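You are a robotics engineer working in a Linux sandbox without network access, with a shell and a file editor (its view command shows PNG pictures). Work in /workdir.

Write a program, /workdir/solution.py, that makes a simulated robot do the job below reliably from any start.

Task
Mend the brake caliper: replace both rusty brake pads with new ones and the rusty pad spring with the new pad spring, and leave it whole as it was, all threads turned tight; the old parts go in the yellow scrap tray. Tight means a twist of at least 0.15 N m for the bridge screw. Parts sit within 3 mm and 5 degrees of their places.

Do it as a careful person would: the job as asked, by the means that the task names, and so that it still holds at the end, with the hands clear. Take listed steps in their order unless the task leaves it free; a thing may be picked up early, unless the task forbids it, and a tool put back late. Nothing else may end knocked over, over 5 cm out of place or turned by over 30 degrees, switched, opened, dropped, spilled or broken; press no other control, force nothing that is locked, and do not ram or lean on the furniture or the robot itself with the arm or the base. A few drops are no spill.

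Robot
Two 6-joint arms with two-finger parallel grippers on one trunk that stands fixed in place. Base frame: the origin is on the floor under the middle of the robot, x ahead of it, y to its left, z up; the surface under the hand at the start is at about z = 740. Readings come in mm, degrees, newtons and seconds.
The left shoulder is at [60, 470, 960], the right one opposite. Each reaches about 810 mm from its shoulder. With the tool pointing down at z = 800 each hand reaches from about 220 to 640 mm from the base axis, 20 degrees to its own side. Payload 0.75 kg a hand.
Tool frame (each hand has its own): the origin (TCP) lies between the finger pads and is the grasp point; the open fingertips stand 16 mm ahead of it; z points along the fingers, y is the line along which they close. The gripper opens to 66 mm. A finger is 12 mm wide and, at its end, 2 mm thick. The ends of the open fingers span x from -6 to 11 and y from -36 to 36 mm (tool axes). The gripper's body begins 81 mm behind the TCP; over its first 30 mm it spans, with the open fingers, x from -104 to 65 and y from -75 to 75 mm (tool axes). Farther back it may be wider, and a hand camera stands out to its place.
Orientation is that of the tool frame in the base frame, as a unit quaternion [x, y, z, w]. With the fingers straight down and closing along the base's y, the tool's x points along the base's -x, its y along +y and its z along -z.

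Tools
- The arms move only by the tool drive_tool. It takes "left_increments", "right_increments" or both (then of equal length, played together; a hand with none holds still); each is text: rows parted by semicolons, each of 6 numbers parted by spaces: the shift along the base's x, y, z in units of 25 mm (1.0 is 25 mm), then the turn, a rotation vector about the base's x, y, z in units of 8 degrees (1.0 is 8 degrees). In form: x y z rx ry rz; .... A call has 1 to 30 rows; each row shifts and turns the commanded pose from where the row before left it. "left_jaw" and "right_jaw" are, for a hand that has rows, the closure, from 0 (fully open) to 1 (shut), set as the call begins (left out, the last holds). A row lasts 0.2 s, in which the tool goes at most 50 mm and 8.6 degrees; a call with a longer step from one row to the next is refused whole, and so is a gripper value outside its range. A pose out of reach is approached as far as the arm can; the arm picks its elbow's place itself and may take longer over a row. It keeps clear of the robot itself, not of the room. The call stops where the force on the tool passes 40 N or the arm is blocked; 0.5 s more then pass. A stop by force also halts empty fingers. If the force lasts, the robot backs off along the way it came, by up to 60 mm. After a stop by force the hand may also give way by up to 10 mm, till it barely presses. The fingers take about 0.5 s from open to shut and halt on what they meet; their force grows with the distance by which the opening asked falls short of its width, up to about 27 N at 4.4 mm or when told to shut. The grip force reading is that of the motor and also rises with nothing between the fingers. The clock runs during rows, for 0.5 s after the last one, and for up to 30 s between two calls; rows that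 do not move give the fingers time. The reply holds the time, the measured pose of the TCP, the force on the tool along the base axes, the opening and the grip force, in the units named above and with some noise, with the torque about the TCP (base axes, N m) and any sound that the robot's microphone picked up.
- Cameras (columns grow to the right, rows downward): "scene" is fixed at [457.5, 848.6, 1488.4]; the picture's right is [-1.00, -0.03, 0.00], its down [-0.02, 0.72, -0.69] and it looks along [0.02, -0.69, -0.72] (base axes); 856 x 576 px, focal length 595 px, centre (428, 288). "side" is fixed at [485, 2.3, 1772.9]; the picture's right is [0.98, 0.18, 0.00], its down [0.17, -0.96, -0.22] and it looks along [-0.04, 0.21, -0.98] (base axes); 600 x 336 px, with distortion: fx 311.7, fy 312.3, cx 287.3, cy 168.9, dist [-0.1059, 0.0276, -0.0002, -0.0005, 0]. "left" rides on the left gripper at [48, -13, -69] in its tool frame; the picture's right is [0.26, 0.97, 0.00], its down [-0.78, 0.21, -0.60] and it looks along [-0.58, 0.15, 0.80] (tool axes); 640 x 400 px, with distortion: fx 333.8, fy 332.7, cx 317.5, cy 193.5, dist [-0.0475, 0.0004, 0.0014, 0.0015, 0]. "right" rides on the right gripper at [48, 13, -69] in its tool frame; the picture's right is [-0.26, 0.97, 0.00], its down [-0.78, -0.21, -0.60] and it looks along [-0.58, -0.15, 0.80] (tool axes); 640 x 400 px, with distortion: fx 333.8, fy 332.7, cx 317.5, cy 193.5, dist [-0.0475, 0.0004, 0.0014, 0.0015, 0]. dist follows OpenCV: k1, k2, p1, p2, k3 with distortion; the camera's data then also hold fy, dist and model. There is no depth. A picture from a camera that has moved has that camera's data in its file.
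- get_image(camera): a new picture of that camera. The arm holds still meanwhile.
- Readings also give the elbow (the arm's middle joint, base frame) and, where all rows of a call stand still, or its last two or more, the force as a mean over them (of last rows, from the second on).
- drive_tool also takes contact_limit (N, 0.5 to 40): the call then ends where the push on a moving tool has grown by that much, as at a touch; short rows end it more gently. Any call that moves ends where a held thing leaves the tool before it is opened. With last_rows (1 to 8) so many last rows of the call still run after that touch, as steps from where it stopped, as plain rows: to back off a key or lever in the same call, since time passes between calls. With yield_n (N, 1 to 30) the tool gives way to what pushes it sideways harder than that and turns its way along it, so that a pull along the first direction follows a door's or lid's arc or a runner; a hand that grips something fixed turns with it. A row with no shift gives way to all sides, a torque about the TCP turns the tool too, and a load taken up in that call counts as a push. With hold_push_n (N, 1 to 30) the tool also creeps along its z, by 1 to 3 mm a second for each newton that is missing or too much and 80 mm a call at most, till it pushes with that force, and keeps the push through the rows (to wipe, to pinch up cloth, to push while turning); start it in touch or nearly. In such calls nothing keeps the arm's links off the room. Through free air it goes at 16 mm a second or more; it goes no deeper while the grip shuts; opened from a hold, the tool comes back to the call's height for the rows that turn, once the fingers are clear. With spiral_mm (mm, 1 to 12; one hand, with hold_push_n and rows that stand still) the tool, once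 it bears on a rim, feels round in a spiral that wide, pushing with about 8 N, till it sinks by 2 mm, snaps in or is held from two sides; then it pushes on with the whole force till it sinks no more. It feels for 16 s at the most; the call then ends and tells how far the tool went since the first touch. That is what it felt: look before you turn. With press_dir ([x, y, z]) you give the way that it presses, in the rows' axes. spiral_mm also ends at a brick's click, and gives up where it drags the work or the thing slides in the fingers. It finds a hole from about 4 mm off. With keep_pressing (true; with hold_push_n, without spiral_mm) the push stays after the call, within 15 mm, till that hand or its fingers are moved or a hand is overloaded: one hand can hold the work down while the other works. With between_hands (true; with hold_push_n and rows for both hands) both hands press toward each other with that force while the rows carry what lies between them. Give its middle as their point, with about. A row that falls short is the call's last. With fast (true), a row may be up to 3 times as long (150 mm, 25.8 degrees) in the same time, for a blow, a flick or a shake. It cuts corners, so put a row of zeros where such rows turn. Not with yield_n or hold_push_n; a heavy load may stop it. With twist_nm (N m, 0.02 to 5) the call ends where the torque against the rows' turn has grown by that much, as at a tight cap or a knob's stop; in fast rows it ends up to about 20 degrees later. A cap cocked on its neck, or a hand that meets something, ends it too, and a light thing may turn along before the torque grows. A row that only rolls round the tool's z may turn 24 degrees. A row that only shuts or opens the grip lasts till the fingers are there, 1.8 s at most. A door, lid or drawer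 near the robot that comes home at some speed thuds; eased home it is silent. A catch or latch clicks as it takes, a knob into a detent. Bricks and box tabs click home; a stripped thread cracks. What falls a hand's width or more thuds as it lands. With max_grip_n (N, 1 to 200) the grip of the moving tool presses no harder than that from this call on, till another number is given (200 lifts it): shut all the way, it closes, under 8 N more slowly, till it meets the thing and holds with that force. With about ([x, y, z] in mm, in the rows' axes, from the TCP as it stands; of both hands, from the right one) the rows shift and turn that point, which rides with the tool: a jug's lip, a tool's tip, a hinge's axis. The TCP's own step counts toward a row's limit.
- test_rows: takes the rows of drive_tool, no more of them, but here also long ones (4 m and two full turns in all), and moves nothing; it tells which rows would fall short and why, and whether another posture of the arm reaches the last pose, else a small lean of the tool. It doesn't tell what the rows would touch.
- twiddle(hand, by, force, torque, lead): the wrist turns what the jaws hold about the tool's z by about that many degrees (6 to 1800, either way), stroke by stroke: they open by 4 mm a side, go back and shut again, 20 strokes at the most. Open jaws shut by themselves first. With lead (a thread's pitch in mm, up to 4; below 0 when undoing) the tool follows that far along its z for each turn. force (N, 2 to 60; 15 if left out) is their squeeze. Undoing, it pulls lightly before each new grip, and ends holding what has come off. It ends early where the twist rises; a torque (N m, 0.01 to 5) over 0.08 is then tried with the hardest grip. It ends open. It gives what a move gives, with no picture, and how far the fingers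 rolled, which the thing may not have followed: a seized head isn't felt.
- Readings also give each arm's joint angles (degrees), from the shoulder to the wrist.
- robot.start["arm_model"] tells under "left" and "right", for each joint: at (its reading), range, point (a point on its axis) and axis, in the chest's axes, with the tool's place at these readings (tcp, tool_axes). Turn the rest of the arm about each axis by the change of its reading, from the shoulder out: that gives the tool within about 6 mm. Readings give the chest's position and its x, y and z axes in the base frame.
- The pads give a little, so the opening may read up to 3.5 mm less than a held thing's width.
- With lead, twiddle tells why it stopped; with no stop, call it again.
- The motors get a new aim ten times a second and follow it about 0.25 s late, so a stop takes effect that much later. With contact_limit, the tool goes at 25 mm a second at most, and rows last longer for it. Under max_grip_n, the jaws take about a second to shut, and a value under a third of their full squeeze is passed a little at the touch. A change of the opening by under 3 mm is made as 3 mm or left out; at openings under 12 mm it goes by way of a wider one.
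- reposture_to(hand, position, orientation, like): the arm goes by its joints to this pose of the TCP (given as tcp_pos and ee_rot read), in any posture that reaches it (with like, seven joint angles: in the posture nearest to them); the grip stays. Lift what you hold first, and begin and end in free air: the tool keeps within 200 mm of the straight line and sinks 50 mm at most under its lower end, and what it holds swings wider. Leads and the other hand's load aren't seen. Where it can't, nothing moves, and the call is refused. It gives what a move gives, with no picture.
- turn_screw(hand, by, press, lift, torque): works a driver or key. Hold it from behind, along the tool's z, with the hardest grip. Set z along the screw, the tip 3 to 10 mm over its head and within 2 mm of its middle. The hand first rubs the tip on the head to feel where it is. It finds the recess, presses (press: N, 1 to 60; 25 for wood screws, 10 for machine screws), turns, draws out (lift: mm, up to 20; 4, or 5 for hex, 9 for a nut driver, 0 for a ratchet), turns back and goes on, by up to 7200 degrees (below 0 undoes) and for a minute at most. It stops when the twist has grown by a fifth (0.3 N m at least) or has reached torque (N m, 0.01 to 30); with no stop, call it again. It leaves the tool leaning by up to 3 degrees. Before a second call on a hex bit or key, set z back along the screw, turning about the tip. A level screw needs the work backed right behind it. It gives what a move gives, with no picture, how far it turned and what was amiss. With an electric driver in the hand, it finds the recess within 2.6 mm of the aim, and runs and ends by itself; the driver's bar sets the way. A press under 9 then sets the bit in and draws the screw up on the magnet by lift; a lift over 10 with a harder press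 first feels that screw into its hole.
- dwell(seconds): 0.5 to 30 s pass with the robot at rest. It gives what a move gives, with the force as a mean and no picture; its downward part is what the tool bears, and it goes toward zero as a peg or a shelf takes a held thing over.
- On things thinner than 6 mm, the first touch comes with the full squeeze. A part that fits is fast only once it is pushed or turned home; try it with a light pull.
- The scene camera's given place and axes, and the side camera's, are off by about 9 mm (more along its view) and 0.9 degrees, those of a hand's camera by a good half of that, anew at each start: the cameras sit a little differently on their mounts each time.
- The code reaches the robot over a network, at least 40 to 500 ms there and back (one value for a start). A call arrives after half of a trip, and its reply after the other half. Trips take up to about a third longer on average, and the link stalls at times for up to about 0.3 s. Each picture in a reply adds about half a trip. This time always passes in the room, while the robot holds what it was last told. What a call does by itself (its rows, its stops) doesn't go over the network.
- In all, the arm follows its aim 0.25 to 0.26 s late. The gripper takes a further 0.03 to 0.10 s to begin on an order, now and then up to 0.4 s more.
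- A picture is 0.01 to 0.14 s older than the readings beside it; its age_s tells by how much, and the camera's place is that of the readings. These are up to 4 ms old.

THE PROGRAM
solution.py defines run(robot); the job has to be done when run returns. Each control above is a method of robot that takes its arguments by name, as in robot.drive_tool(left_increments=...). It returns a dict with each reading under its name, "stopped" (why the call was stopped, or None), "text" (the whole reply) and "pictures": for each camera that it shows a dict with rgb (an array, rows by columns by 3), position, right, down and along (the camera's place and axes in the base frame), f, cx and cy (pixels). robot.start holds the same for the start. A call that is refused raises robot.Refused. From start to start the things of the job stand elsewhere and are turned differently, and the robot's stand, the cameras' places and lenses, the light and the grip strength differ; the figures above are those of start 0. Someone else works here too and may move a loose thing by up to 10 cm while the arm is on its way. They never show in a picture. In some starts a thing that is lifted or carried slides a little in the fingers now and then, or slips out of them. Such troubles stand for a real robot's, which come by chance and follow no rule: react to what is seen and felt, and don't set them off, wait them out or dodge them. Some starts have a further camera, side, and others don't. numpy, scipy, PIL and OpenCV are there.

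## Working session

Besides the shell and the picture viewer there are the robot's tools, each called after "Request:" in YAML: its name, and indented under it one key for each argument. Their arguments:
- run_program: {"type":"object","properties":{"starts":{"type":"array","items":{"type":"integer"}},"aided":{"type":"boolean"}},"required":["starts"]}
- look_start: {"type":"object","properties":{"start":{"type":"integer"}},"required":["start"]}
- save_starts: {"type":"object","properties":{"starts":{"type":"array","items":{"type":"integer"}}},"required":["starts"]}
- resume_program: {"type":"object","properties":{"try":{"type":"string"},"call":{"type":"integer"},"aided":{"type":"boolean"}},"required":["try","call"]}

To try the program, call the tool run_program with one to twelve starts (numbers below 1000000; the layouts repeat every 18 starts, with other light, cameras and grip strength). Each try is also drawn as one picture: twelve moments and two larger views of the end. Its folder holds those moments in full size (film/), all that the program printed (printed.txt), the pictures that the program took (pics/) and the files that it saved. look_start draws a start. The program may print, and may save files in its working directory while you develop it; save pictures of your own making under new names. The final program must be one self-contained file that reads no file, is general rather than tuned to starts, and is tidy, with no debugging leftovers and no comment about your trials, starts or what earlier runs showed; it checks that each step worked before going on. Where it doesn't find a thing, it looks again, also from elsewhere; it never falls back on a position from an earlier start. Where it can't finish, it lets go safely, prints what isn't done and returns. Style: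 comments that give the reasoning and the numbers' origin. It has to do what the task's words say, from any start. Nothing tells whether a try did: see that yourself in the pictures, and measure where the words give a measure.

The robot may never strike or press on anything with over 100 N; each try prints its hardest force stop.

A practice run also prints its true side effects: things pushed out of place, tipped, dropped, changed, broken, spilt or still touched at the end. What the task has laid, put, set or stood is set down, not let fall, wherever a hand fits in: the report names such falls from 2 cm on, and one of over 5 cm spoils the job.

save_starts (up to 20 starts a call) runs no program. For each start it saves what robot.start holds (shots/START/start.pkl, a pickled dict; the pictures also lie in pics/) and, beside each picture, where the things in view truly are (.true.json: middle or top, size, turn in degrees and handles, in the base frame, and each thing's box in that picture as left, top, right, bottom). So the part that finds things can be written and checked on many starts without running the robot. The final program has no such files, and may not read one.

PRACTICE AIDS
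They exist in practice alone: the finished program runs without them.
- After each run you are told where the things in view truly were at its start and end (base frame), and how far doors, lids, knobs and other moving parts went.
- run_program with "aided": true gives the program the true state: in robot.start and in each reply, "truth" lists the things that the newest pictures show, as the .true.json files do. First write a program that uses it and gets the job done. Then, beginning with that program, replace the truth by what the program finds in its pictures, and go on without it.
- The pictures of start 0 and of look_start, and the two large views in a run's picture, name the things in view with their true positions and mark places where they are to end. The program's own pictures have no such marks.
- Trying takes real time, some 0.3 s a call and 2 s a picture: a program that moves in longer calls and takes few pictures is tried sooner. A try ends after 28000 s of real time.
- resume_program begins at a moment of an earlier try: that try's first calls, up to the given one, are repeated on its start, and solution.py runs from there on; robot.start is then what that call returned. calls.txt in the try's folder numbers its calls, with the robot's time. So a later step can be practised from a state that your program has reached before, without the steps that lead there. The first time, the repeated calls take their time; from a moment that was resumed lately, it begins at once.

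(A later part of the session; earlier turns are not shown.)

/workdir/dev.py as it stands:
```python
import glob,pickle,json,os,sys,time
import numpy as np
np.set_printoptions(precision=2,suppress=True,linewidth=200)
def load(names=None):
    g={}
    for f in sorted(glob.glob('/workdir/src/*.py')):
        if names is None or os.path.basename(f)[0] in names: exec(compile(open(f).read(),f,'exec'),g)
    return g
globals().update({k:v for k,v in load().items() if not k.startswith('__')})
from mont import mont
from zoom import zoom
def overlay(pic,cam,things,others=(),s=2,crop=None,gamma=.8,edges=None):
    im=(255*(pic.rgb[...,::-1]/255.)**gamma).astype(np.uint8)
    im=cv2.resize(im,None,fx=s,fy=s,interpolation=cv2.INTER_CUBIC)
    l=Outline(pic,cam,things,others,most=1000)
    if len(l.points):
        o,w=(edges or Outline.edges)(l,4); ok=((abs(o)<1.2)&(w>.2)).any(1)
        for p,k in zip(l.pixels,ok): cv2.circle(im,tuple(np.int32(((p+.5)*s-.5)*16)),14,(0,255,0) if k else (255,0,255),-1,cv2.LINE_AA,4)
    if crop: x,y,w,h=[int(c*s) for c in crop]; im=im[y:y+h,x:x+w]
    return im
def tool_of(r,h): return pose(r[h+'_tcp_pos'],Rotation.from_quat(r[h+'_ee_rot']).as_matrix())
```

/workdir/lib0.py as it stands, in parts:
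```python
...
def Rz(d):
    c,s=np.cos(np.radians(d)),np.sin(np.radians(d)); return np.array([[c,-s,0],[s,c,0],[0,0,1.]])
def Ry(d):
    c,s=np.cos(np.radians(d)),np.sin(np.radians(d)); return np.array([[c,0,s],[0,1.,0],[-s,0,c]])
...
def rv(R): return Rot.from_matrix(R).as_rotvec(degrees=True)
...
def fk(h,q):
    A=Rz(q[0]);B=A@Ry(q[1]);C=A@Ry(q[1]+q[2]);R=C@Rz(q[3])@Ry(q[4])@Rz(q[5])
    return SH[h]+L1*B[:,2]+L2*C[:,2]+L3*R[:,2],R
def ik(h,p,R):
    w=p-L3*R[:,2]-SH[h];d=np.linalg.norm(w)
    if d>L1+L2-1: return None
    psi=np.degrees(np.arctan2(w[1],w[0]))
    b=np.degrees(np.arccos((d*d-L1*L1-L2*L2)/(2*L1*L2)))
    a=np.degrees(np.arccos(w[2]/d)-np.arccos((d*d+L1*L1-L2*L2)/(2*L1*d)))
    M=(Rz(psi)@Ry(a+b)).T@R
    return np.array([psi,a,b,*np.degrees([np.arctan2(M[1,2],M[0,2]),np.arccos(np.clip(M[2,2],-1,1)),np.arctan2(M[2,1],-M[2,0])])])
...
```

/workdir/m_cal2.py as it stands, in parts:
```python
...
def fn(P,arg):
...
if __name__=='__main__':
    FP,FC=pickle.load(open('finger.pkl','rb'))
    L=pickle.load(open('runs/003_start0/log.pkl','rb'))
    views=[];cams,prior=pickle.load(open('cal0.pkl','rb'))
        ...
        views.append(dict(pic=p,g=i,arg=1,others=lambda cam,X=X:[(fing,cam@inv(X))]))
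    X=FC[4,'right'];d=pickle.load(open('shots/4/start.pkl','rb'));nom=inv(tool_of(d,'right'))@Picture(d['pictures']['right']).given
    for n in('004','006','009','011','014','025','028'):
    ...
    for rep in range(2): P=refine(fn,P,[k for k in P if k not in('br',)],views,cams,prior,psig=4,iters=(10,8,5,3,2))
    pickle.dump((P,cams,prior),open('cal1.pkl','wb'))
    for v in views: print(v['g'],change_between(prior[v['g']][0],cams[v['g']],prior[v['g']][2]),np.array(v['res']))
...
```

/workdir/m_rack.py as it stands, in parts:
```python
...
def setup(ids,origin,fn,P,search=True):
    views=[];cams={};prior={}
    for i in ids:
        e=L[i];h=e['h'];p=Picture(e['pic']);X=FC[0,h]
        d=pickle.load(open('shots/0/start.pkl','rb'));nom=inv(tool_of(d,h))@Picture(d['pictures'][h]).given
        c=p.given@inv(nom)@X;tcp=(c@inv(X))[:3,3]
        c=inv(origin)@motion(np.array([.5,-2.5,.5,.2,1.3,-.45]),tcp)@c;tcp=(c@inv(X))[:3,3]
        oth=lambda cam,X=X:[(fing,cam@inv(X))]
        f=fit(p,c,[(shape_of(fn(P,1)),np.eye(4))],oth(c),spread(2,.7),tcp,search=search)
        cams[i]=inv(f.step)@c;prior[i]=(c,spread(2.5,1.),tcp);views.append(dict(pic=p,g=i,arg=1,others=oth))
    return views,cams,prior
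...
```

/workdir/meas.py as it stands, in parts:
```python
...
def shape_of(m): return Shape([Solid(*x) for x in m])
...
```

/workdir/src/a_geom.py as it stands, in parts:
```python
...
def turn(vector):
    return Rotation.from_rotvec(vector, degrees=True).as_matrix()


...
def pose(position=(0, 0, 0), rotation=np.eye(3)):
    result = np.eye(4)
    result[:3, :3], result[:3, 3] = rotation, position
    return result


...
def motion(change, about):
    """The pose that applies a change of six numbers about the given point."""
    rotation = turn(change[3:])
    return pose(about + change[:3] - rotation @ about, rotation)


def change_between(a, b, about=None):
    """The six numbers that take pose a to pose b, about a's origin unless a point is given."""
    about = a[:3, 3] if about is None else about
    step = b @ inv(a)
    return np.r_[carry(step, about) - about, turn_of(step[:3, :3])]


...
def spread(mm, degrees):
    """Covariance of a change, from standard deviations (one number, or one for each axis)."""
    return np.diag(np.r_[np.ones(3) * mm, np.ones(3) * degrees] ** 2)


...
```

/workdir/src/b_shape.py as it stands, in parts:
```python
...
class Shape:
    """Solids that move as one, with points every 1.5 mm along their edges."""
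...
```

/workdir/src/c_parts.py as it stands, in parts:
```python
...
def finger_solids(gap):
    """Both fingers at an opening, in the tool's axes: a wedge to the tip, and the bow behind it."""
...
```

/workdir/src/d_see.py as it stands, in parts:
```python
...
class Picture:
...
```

View /workdir/v/a.png

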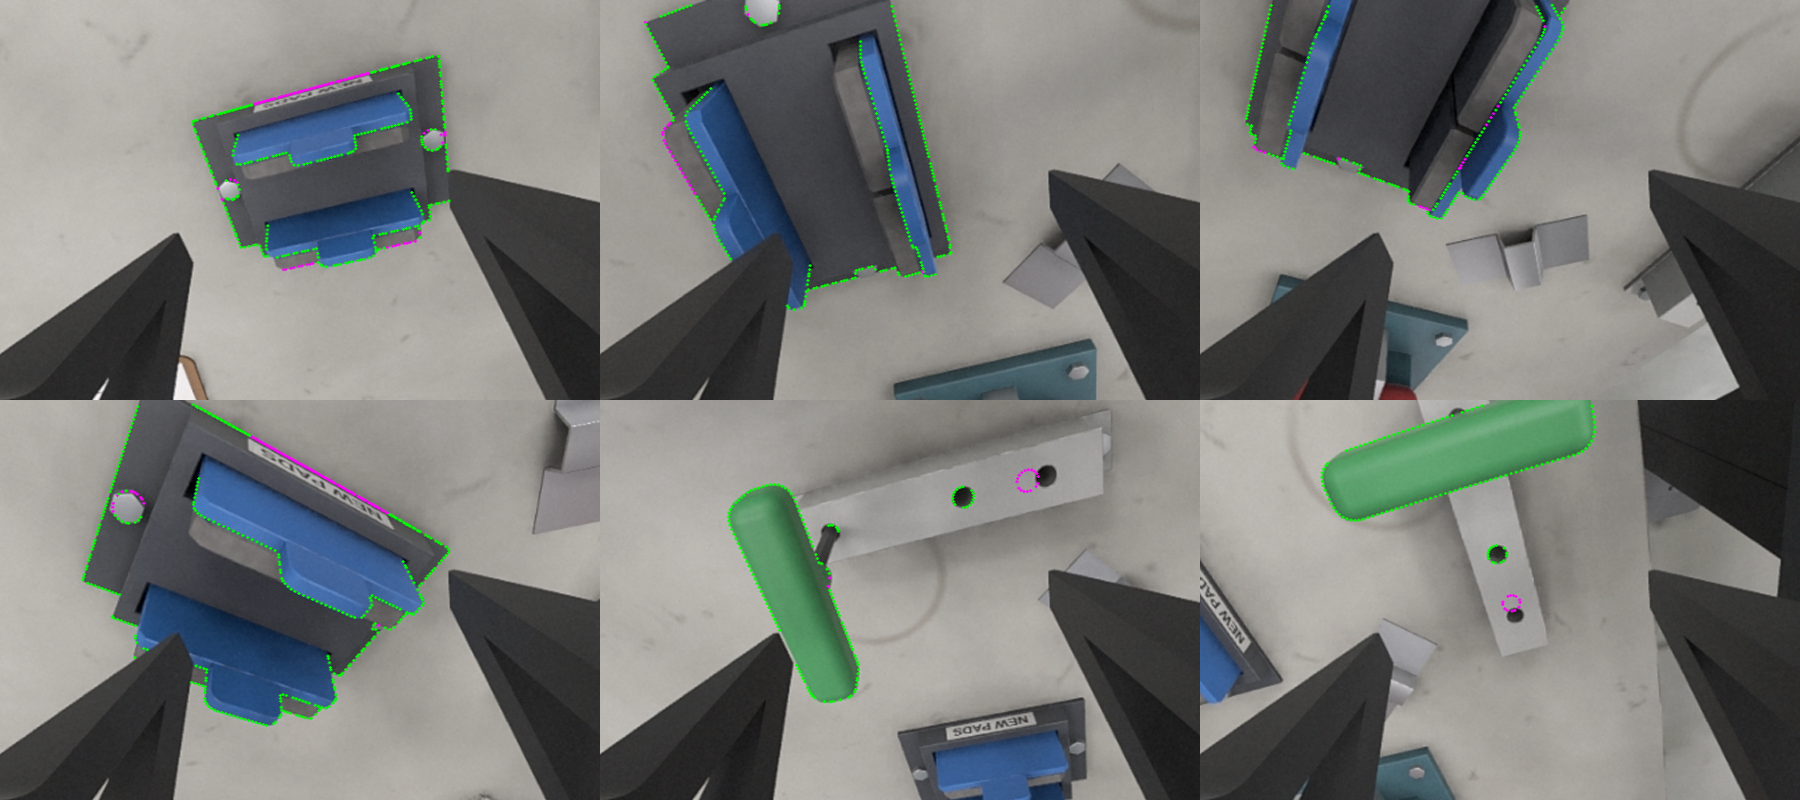

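```bash
cd /workdir; cat > m_kin.py <<'E'
from meas import *
import m_cal2, lib0
from scipy.optimize import least_squares
P,cams,prior=pickle.load(open('cal1.pkl','rb'))
FP,FC=pickle.load(open('finger.pkl','rb'))
L=pickle.load(open('runs/003_start0/log.pkl','rb'))
fing=Shape(finger_solids(66));sh=shape_of(m_cal2.fn(P,1))
d=pickle.load(open('shots/0/start.pkl','rb'));h='left';nom=inv(tool_of(d,h))@Picture(d['pictures'][h]).given;X=FC[0,h]
O=pose((475,150,0));D=[]
for i,e in enumerate(L):
    if 'pic' not in e or e['h']!=h or i>130: continue
    p=Picture(e['pic']);T=p.given@inv(nom)
    c=O@cams[i] if i in cams else motion(np.array([-1,5.8,2,-1.1,3.2,-1.9]),T[:3,3])@T@X
    t=time.time()
    f=fit(p,c,[(sh,O)],[(fing,c@inv(X))],spread(3,1.5),T[:3,3]);c=inv(f.step)@c
    q=lib0.ik(h,T[:3,3],T[:3,:3]);D.append((i,q,c@inv(X),f,T,q-lib0.ik(h,e['p'],e['R'])))
print('fit time',time.time()-t)
def pred(x,q):
    p,R=lib0.fk(h,q+x[:6]);return pose(p+x[6:9],R)@pose(x[9:12],turn(x[12:15]))
for name,sig in(('joints',[3]*6+[.01]*9),('all',[3]*6+[3]*3+[1]*3+[.5]*3),('all2',[3]*6+[30]*3+[30]*3+[5]*3)):
    r=least_squares(lambda x:np.r_[np.concatenate([change_between(pred(x,q),T)/[.5,.5,.5,.3,.3,.3] for i,q,T,*_ in D[:20]]),x/sig],np.zeros(15))
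    R=np.array([change_between(pred(r.x,q),T) for i,q,T,*_ in D]);print(name,r.x,'rms',R[:20].std(0))
for k,(i,q,T,f,T0,er) in enumerate(D):
    if k<20 or k%2==0: print(i,R[k],np.diag(f.covariance)**.5 if k<4 else '',q.round(0) if k<20 else er)
E
python3 m_kin.py
```

```text
fit time 0.19879508018493652
joints [ 1.52  0.56 -1.27 -2.82  2.8   3.83  0.   -0.   -0.   -0.    0.   -0.    0.   -0.    0.  ] rms [0.43 0.66 0.43 0.3  0.19 0.11]
all [ 0.94  0.09 -0.63 -2.82  2.77  3.19  5.17  2.61 -1.01 -0.01 -0.05 -0.04  0.03 -0.24  0.09] rms [0.26 0.41 0.33 0.16 0.16 0.1 ]
all2 [ 0.82  0.07 -0.61 -2.82  2.76  0.84  5.91  3.46 -1.12 -0.02 -0.05 -0.07  0.03 -0.24  2.32] rms [0.26 0.4  0.33 0.16 0.16 0.1 ]
2 [ 0.34  0.18 -0.16 -0.03  0.02 -0.01] [0.48 0.35 0.25 0.14 0.25 0.1 ] [-38.  47.  47.   0.  87. -38.]
4 [ 0.47  0.08 -0.09 -0.16  0.28 -0.11] [0.26 0.35 0.17 0.22 0.24 0.11] [-38.  48.  54.   0.  77. -38.]
6 [ 0.25  0.09 -0.65 -0.12  0.48 -0.14] [0.14 0.12 0.18 0.1  0.18 0.09] [-33.  44.  67.   0.  70. -33.]
8 [ 0.49 -0.18 -0.39  0.04  0.07  0.03] [0.13 0.15 0.21 0.11 0.13 0.07] [-42.  58.  40.   0.  82. -42.]
10 [-0.13 -0.01  0.43 -0.06 -0.23  0.05]  [-36.  54.  47.  -0.  81.   9.]
12 [ 0.2  -0.01  0.16  0.11 -0.07  0.14]  [-37.  50.  53.  -1.  79.  53.]
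14 [ 0.02  0.16  0.58 -0.1  -0.13  0.06]  [-42.  59.  37.  -1.  84.  48.]
16 [-0.15  0.31 -0.49 -0.23  0.09 -0.04]  [-32.  45.  64.  -1.  73. 103.]
18 [-0.34 -0.05 -0.25 -0.13 -0.04  0.06]  [-37.  50.  51.  -0.  80. 137.]
20 [-0.54  0.83  0.09 -0.22 -0.12  0.08]  [-29.  42.  71. -26.  59.  74.]
22 [-0.28 -0.39 -0.06 -0.24  0.01 -0.28]  [-36.  33.  87. -10.  31.  17.]
24 [-0.01 -0.69  0.23  0.09  0.19  0.2 ]  [-46.  37.  82.  31.  43. -65.]
26 [-0.02  0.4  -0.04 -0.35 -0.11  0.01]  [-38.  49.  54.   1.  78. -83.]
28 [-0.07 -0.88  0.06  0.28 -0.   -0.04]  [ -38.   50.   52.    1.   80. -128.]
30 [-0.23 -0.1  -0.18  0.05  0.11  0.03]  [ -33.   45.   65.    1.   73. -123.]
32 [-0.29 -0.68 -0.45  0.29  0.11 -0.11]  [ -33.   45.   63.  -12.   68. -120.]
34 [-0.07  0.31  0.18 -0.02  0.04 -0.02]  [-34.  66.  20. -11. 110. -37.]
36 [ 0.14  0.28  0.47 -0.14  0.16 -0.05]  [-51.  30.  90.  27.  48. -67.]
38 [ 0.16  0.18  0.27 -0.07  0.05  0.04]  [-45.  31.  73.   8.  68. -48.]
40 [ 0.08  0.16  0.26 -0.04 -0.06  0.08]  [-38.  47.  52.  -0.  80.  -8.]
48 [0.34 0.25 0.1  0.01 0.05 0.05]  [ 0.03 -0.16  1.08 -0.08 -0.73 -0.03]
54 [-0.08  0.3   0.15 -0.05 -0.06  0.06]  [ 0.3   1.23  0.9  -0.09 -0.71  0.21]
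60 [-0.05  0.16  0.19 -0.05 -0.11  0.04]  [ 0.22  1.29  0.81 -0.09 -0.63  0.15]
78 [-0.12 -0.04  0.12 -0.04 -0.07  0.05]  [ 0.16  0.74  1.28 -0.1  -0.83  0.08]
84 [-0.02  0.16  0.11 -0.04 -0.08  0.05]  [ 0.28 -0.42  1.71 -0.14 -1.02  0.21]
90 [-0.04  0.08  0.2  -0.02 -0.05  0.07]  [ 0.28 -0.7   1.71 -0.12 -1.07  0.2 ]
108 [ 0.17  0.08  0.01 -0.05 -0.12  0.05]  [-0.03  1.04  1.44 -0.14 -0.78 -0.13]
114 [ 0.02  0.1   0.31 -0.07 -0.08  0.06]  [-0.    0.74  0.9  -0.13 -0.63 -0.12]
120 [ 0.16 -0.    0.08 -0.03 -0.04  0.08]  [ 0.02  0.34  1.04 -0.16 -0.68 -0.1 ]
```

```bash
cd /workdir; cat > an2.py <<'E'
from lib0 import *
np.set_printoptions(precision=2,suppress=True,linewidth=200)
L=pickle.load(open('runs/003_start0/log.pkl','rb'))
for h in('left','right'):
    T=[];E=[];Q=[];G=[];DQ=[];pq=None
    for i,e in enumerate(L):
        if 'pic' in e or e['h']!=h: continue
        r=e['r'];qc=ik(h,e['p'],e['R']);q=ik(h,np.array(r[h+'_tcp_pos']),Rot.from_quat(r[h+'_ee_rot']).as_matrix())
        p,R=fk(h,q);J=np.array([np.r_[(fk(h,q+.01*d)[0]-p)/1000,np.radians(rv(fk(h,q+.01*d)[1]@R.T))]/np.radians(.01) for d in np.eye(6)])
        T.append(J@np.r_[r[h+'_wrist_force'],r[h+'_moment']]);E.append(q-qc);Q.append(q);DQ.append(q-pq if pq is not None else q*0);pq=q
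        def pot(q):
            A=Rz(q[0]);return np.array([(A@Ry(q[1]))[2,2],(A@Ry(q[1]+q[2]))[2,2],fk(h,q)[1][2,2],fk(h,q)[1][2,0]])
        G.append([(pot(q+.01*d)-pot(q))/np.radians(.01) for d in np.eye(6)])
    T,E,Q,G,DQ=map(np.array,(T,E,Q,G,DQ))
    for j in range(6):
        A=np.c_[T[:,j],np.ones(len(T)),G[:,j]];x=np.linalg.solve(A.T@A+1e-3*np.eye(6),A.T@E[:,j])
        s=np.sign(DQ[:,j]);big=abs(DQ[:,j])>3;sm=(abs(DQ[:,j])>.1)&(abs(DQ[:,j])<1)
        print(h,j,'err=',x,'res',(A@x-E[:,j]).std().round(3),'std',E[:,j].std().round(2),'| tau big',(T[big,j]*s[big]).mean().round(2),(T[big,j]*s[big]).std().round(2),'small',(T[sm,j]*s[sm]).mean().round(2),(T[sm,j]*s[sm]).std().round(2))
    if h=='left':
        for k in range(21,46,2): print(T[k],E[k])
E
python3 an2.py; python3 -c "
import json
print([t for t in json.load(open('/workdir/shots/6/pics/000_scene.true.json'))['things'] if 'leaf' in t['name']])"
```

```text
left 0 err= [0.1  0.05 0.   0.   0.   0.  ] res 0.17 std 0.17 | tau big -0.04 0.58 small -0.12 0.34
left 1 err= [-0.11 20.9  -0.26 20.81  4.98 -0.31] res 0.637 std 0.75 | tau big 0.68 1.09 small 0.84 1.07
left 2 err= [0.11 5.11 0.   5.36 1.8  1.36] res 0.287 std 0.65 | tau big -4.08 0.95 small -3.61 1.53
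left 3 err= [-0.01 -0.26  0.    0.   -0.49 -1.02] res 0.218 std 0.35 | tau big -0.05 0.19 small -0.02 0.13
left 4 err= [-0.08  0.67  0.    0.   -0.49 -1.47] res 0.283 std 0.63 | tau big 2.72 1.02 small 2.1 1.63
left 5 err= [  1.81  -0.12   0.     0.     0.   -17.9 ] res 0.212 std 0.29 | tau big 0.0 0.04 small -0.02 0.02
[-0.2   0.87  4.31  0.01  3.24 -0.02] [-0.04 -0.49  1.43 -0.11 -0.98 -0.23]
[ 0.08  1.74  4.58  0.12  3.09 -0.02] [-0.08 -0.57  1.61 -0.11 -1.08 -0.26]
[0.01 1.48 4.42 0.06 3.12 0.  ] [-0.05 -0.56  1.65 -0.15 -1.03 -0.24]
[-0.18 -1.7  -3.57  0.05 -2.2   0.02] [ 0.14  0.41  0.81 -0.05 -0.5  -0.06]
[ 0.47 -0.91 -4.96  0.27 -3.82  0.05] [ 0.2   1.11  0.87 -0.1  -0.54  0.01]
[ 0.37 -0.34 -4.96  0.25 -4.04  0.04] [ 0.26  1.1   0.95 -0.1  -0.6   0.08]
[-0.04 -0.15 -4.73  0.09 -3.88  0.03] [ 0.28  1.19  0.9  -0.11 -0.64  0.1 ]
[ 0.04 -0.62 -5.14  0.1  -3.95  0.01] [ 0.27  1.3   0.67 -0.12 -0.52  0.09]
[ 0.03 -0.37 -4.89  0.08 -3.8   0.02] [ 0.27  1.17  0.82 -0.12 -0.55  0.1 ]
[-0.2   2.25  2.31 -0.    0.64 -0.  ] [ 0.    0.32  1.82 -0.15 -1.21 -0.17]
[-0.08  1.74  4.26  0.03  2.65 -0.01] [-0.11 -0.34  1.59 -0.14 -0.93 -0.28]
[ 0.3   1.49  4.56  0.14  3.08 -0.03] [-0.12 -0.62  1.63 -0.11 -1.06 -0.31]
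[-0.44 -1.93 -2.84 -0.13 -1.39 -0.02] [-0.09  0.08  0.64 -0.13 -0.4  -0.27]
right 0 err= [-0.1  -0.28  0.    0.    0.    0.  ] res 0.242 std 0.25 | tau big -0.02 0.58 small -0.02 0.37
right 1 err= [-0.07 -7.52  0.63 -8.91 -2.21 -0.97] res 0.611 std 0.73 | tau big -0.15 1.9 small -0.97 1.38
right 2 err= [0.01 4.13 0.   3.83 1.28 0.38] res 1.328 std 1.34 | tau big -3.14 2.0 small -1.46 0.72
right 3 err= [ 0.75  0.88  0.    0.   -4.82 -0.66] res 0.45 std 0.69 | tau big 0.03 0.18 small -0.01 0.09
right 4 err= [ 0.23  0.96  0.    0.    1.37 -0.74] res 1.29 std 1.44 | tau big 1.12 2.61 small 1.07 1.05
right 5 err= [-7.01 -0.14  0.    0.    0.   -5.4 ] res 0.569 std 0.63 | tau big 0.0 0.04 small 0.01 0.04
[{'name': 'caliper leaflet', 'centre': [699.0, 202.0, 873.0], 'size': [420.0, 193.0, 265.0], 'yaw': -87.0, 'tilt': 0, 'foot_top_z': [740.0, 1005.0], 'box': [594, 112, 794, 461]}]
```

```bash
cd /workdir; cat > an3.py <<'E'
from lib0 import *
np.set_printoptions(precision=2,suppress=True,linewidth=200)
L=pickle.load(open('runs/003_start0/log.pkl','rb'))
k=0
for i,e in enumerate(L):
    if 'pic' in e: continue
    h=e['h'];r=e['r'];qc=ik(h,e['p'],e['R']);q=ik(h,np.array(r[h+'_tcp_pos']),Rot.from_quat(r[h+'_ee_rot']).as_matrix())
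    j=np.array(r[h+'_joint angles'])[[0,1,3,4,5,6]]
    j=j*([-1,1,1,-1,1,-1] if h=='left' else [1,1,1,1,1,1])+[0,11.24,-11.24,0,0,0]
    k+=1
    if i in(3,7,15,19,23,35,42,44,46,49,52,55,66,68,70) or i>143 and k%2: print(i,h,'q',q.round(0),'joint-ik',j-q,'ik-cmd',q-qc,r[h+'_wrist_force'],r[h+'_moment'])
E
python3 an3.py
```

```text
3 left q [-38.  48.  54.   0.  78. -38.] joint-ik [-0.01  0.1  -0.14 -0.02  0.09  0.12] ik-cmd [-0.15 -0.73  1.07  0.12 -0.68 -0.18] [1.4, -1.6, 4.2] [0.11, 0.34, 0.04]
7 left q [-42.  58.  40.   0.  82. -42.] joint-ik [ 0.    0.07 -0.14 -0.15  0.11  0.11] ik-cmd [-0.13 -1.01  2.42  0.25 -1.34  0.07] [-15.1, 14.5, -1.8] [-0.32, -0.21, 0.0]
15 left q [-32.  45.  65.  -1.  73. 103.] joint-ik [-0.03 -0.06 -0.03  0.06 -0.01  0.04] ik-cmd [ 0.2   2.22 -1.22 -0.66  1.69  0.12] [15.3, -9.5, -2.1] [0.13, 0.35, 0.03]
19 left q [-29.  42.  71. -26.  59.  73.] joint-ik [ 0.03  0.02 -0.04  0.11  0.03 -0.12] ik-cmd [ 0.35  1.81 -0.4  -0.71  1.11  1.06] [15.2, -8.7, -2.1] [0.24, 0.23, -0.24]
23 left q [-46.  37.  82.  31.  44. -65.] joint-ik [ 0.03 -0.02 -0.05 -0.06  0.06  0.07] ik-cmd [-0.09 -0.41  1.33  0.43 -0.67 -0.46] [-6.6, 8.5, 1.2] [-0.31, -0.02, -0.07]
35 left q [-51.  30.  90.  26.  48. -67.] joint-ik [ 0.04  0.09 -0.09 -0.03  0.06  0.15] ik-cmd [ 0.01  0.93  0.49  0.14 -0.09 -0.11] [7.9, -10.6, -3.6] [0.16, 0.21, 0.15]
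42 left q [-37.  48.  51.  -0.  81.  -8.] joint-ik [ 0.01  0.03 -0.06  0.01  0.18  0.1 ] ik-cmd [-0.04 -0.49  1.43 -0.11 -0.98 -0.23] [-14.4, 10.5, -0.8] [-0.12, -0.31, 0.02]
44 left q [-37.  49.  49.  -0.  82.  -7.] joint-ik [-0.02  0.12 -0.23  0.01  0.26  0.07] ik-cmd [-0.08 -0.57  1.61 -0.11 -1.08 -0.26] [-13.5, 10.4, -2.5] [-0.11, -0.31, 0.02]
46 left q [-37.  50.  48.  -0.  82.  -7.] joint-ik [ 0.    0.1  -0.13  0.05  0.07  0.09] ik-cmd [-0.05 -0.56  1.65 -0.15 -1.03 -0.24] [-13.8, 10.4, -2.0] [-0.16, -0.3, 0.0]
49 left q [-37.  50.  49.  -0.  82.  -7.] joint-ik [ 0.07 -0.07  0.07 -0.05 -0.13  0.16] ik-cmd [ 0.14  0.41  0.81 -0.05 -0.5  -0.06] [10.0, -7.9, 2.7] [0.29, 0.21, -0.02]
52 left q [-37.  50.  50.  -0.  81.  -7.] joint-ik [ 0.07  0.02 -0.1  -0.    0.03  0.16] ik-cmd [ 0.2   1.11  0.87 -0.1  -0.54  0.01] [17.2, -11.8, 0.2] [0.26, 0.23, -0.05]
55 left q [-37.  49.  51.  -0.  81.  -8.] joint-ik [-0.03  0.01 -0.04  0.    0.08  0.06] ik-cmd [ 0.26  1.1   0.95 -0.1  -0.6   0.08] [17.9, -12.7, -1.0] [0.28, 0.22, -0.04]
66 left q [-38.  47.  55.  -0.  79.  -8.] joint-ik [-0.03  0.08 -0.22  0.05  0.22  0.05] ik-cmd [ 0.    0.32  1.82 -0.15 -1.21 -0.17] [-4.3, 2.9, -4.6] [-0.18, -0.34, 0.0]
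68 left q [-38.  47.  53.  -0.  80.  -8.] joint-ik [ 0.01 -0.   -0.    0.04 -0.01  0.09] ik-cmd [-0.11 -0.34  1.59 -0.14 -0.93 -0.28] [-11.9, 9.1, -2.7] [-0.16, -0.3, 0.01]
70 left q [-38.  47.  52.  -0.  80.  -8.] joint-ik [-0.04  0.12 -0.12 -0.09  0.14  0.04] ik-cmd [-0.12 -0.62  1.63 -0.11 -1.06 -0.31] [-13.2, 10.9, -2.1] [-0.18, -0.29, 0.03]
144 right q [40. 56. 39.  1. 85. 40.] joint-ik [ 0.03  0.06  0.02 -0.04  0.04  0.02] ik-cmd [-0.2  -1.43  2.16  0.74 -0.75 -0.38] [-17.0, -13.6, -2.2] [0.24, -0.17, 0.03]
148 right q [ 30.  66.  35.  19.  72. -64.] joint-ik [-0.01 -0.    0.02  0.08 -0.01 -0.1 ] ik-cmd [-0.45  0.39 -1.11  0.35  2.81  0.34] [-7.0, -4.0, 2.3] [-0.25, 0.15, 0.1]
152 right q [  36.   65.   33.   10.   86. -100.] joint-ik [ 0.02  0.17 -0.26 -0.13  0.16 -0.07] ik-cmd [-0.27  0.99 -2.21  0.17  3.55  0.63] [-12.6, -8.6, 0.3] [0.15, -0.03, -0.04]
156 right q [ 44.  52.  63. -16.  52.  52.] joint-ik [-0.06 -0.01  0.05  0.17 -0.04 -0.2 ] ik-cmd [-0.48  0.39  1.42  1.1  -0.69 -1.22] [14.8, 13.6, -4.7] [-0.12, 0.24, -0.1]
160 right q [51. 53. 55. -1. 62. 12.] joint-ik [-0.02  0.09 -0.13 -0.01  0.16 -0.05] ik-cmd [-0.54 -1.26  1.78  1.51 -0.26 -0.89] [-10.5, -13.5, 0.2] [0.26, -0.07, -0.02]
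164 right q [ 51.  68.  39.   1.  76. -79.] joint-ik [ 0.03  0.1  -0.14 -0.06  0.16  0.05] ik-cmd [-0.16  0.32 -0.98  0.66  2.83 -0.39] [-7.6, -9.4, 2.1] [-0.15, 0.05, 0.01]
168 right q [51. 62. 33.  0. 87. 51.] joint-ik [ 0.03  0.07 -0.19 -0.06  0.14 -0.08] ik-cmd [-0.07 -0.01  3.33  0.26 -1.63  0.14] [3.2, 4.0, -7.4] [0.21, -0.12, -0.02]
172 right q [ 53.  32.  81.   1.  69. -38.] joint-ik [-0.    0.05 -0.06 -0.07  0.03  0.06] ik-cmd [-0.59 -0.1  -0.41  1.37  2.19 -0.95] [-5.9, -5.7, -0.6] [0.11, 0.0, -0.07]
176 right q [56. 38. 63.  1. 80. 56.] joint-ik [ 0.02 -0.07  0.05 -0.01 -0.08 -0.1 ] ik-cmd [-0.1   0.58  0.83  0.51 -0.11 -0.08] [0.1, 0.9, -6.7] [0.26, -0.08, -0.04]
179 right q [56. 38. 63.  1. 80. 56.] joint-ik [ 0.06  0.03 -0.13 -0.04  0.14 -0.05] ik-cmd [-0.14  0.37  0.91  0.54 -0.23 -0.13] [4.8, 6.8, -2.6] [-0.01, 0.12, -0.04]
183 right q [56. 38. 63.  1. 80. 56.] joint-ik [-0.05  0.06 -0.15 -0.01  0.1  -0.06] ik-cmd [-0.14  0.25  0.93  0.51 -0.29 -0.12] [5.8, 10.0, -1.9] [-0.15, 0.22, -0.04]
187 right q [56. 38. 63.  0. 80. 56.] joint-ik [ 0.01  0.05 -0.03  0.12  0.01 -0.02] ik-cmd [-0.19  0.16  0.81  0.38 -0.3  -0.26] [3.9, 7.3, -2.7] [0.0, -0.11, 0.01]
```

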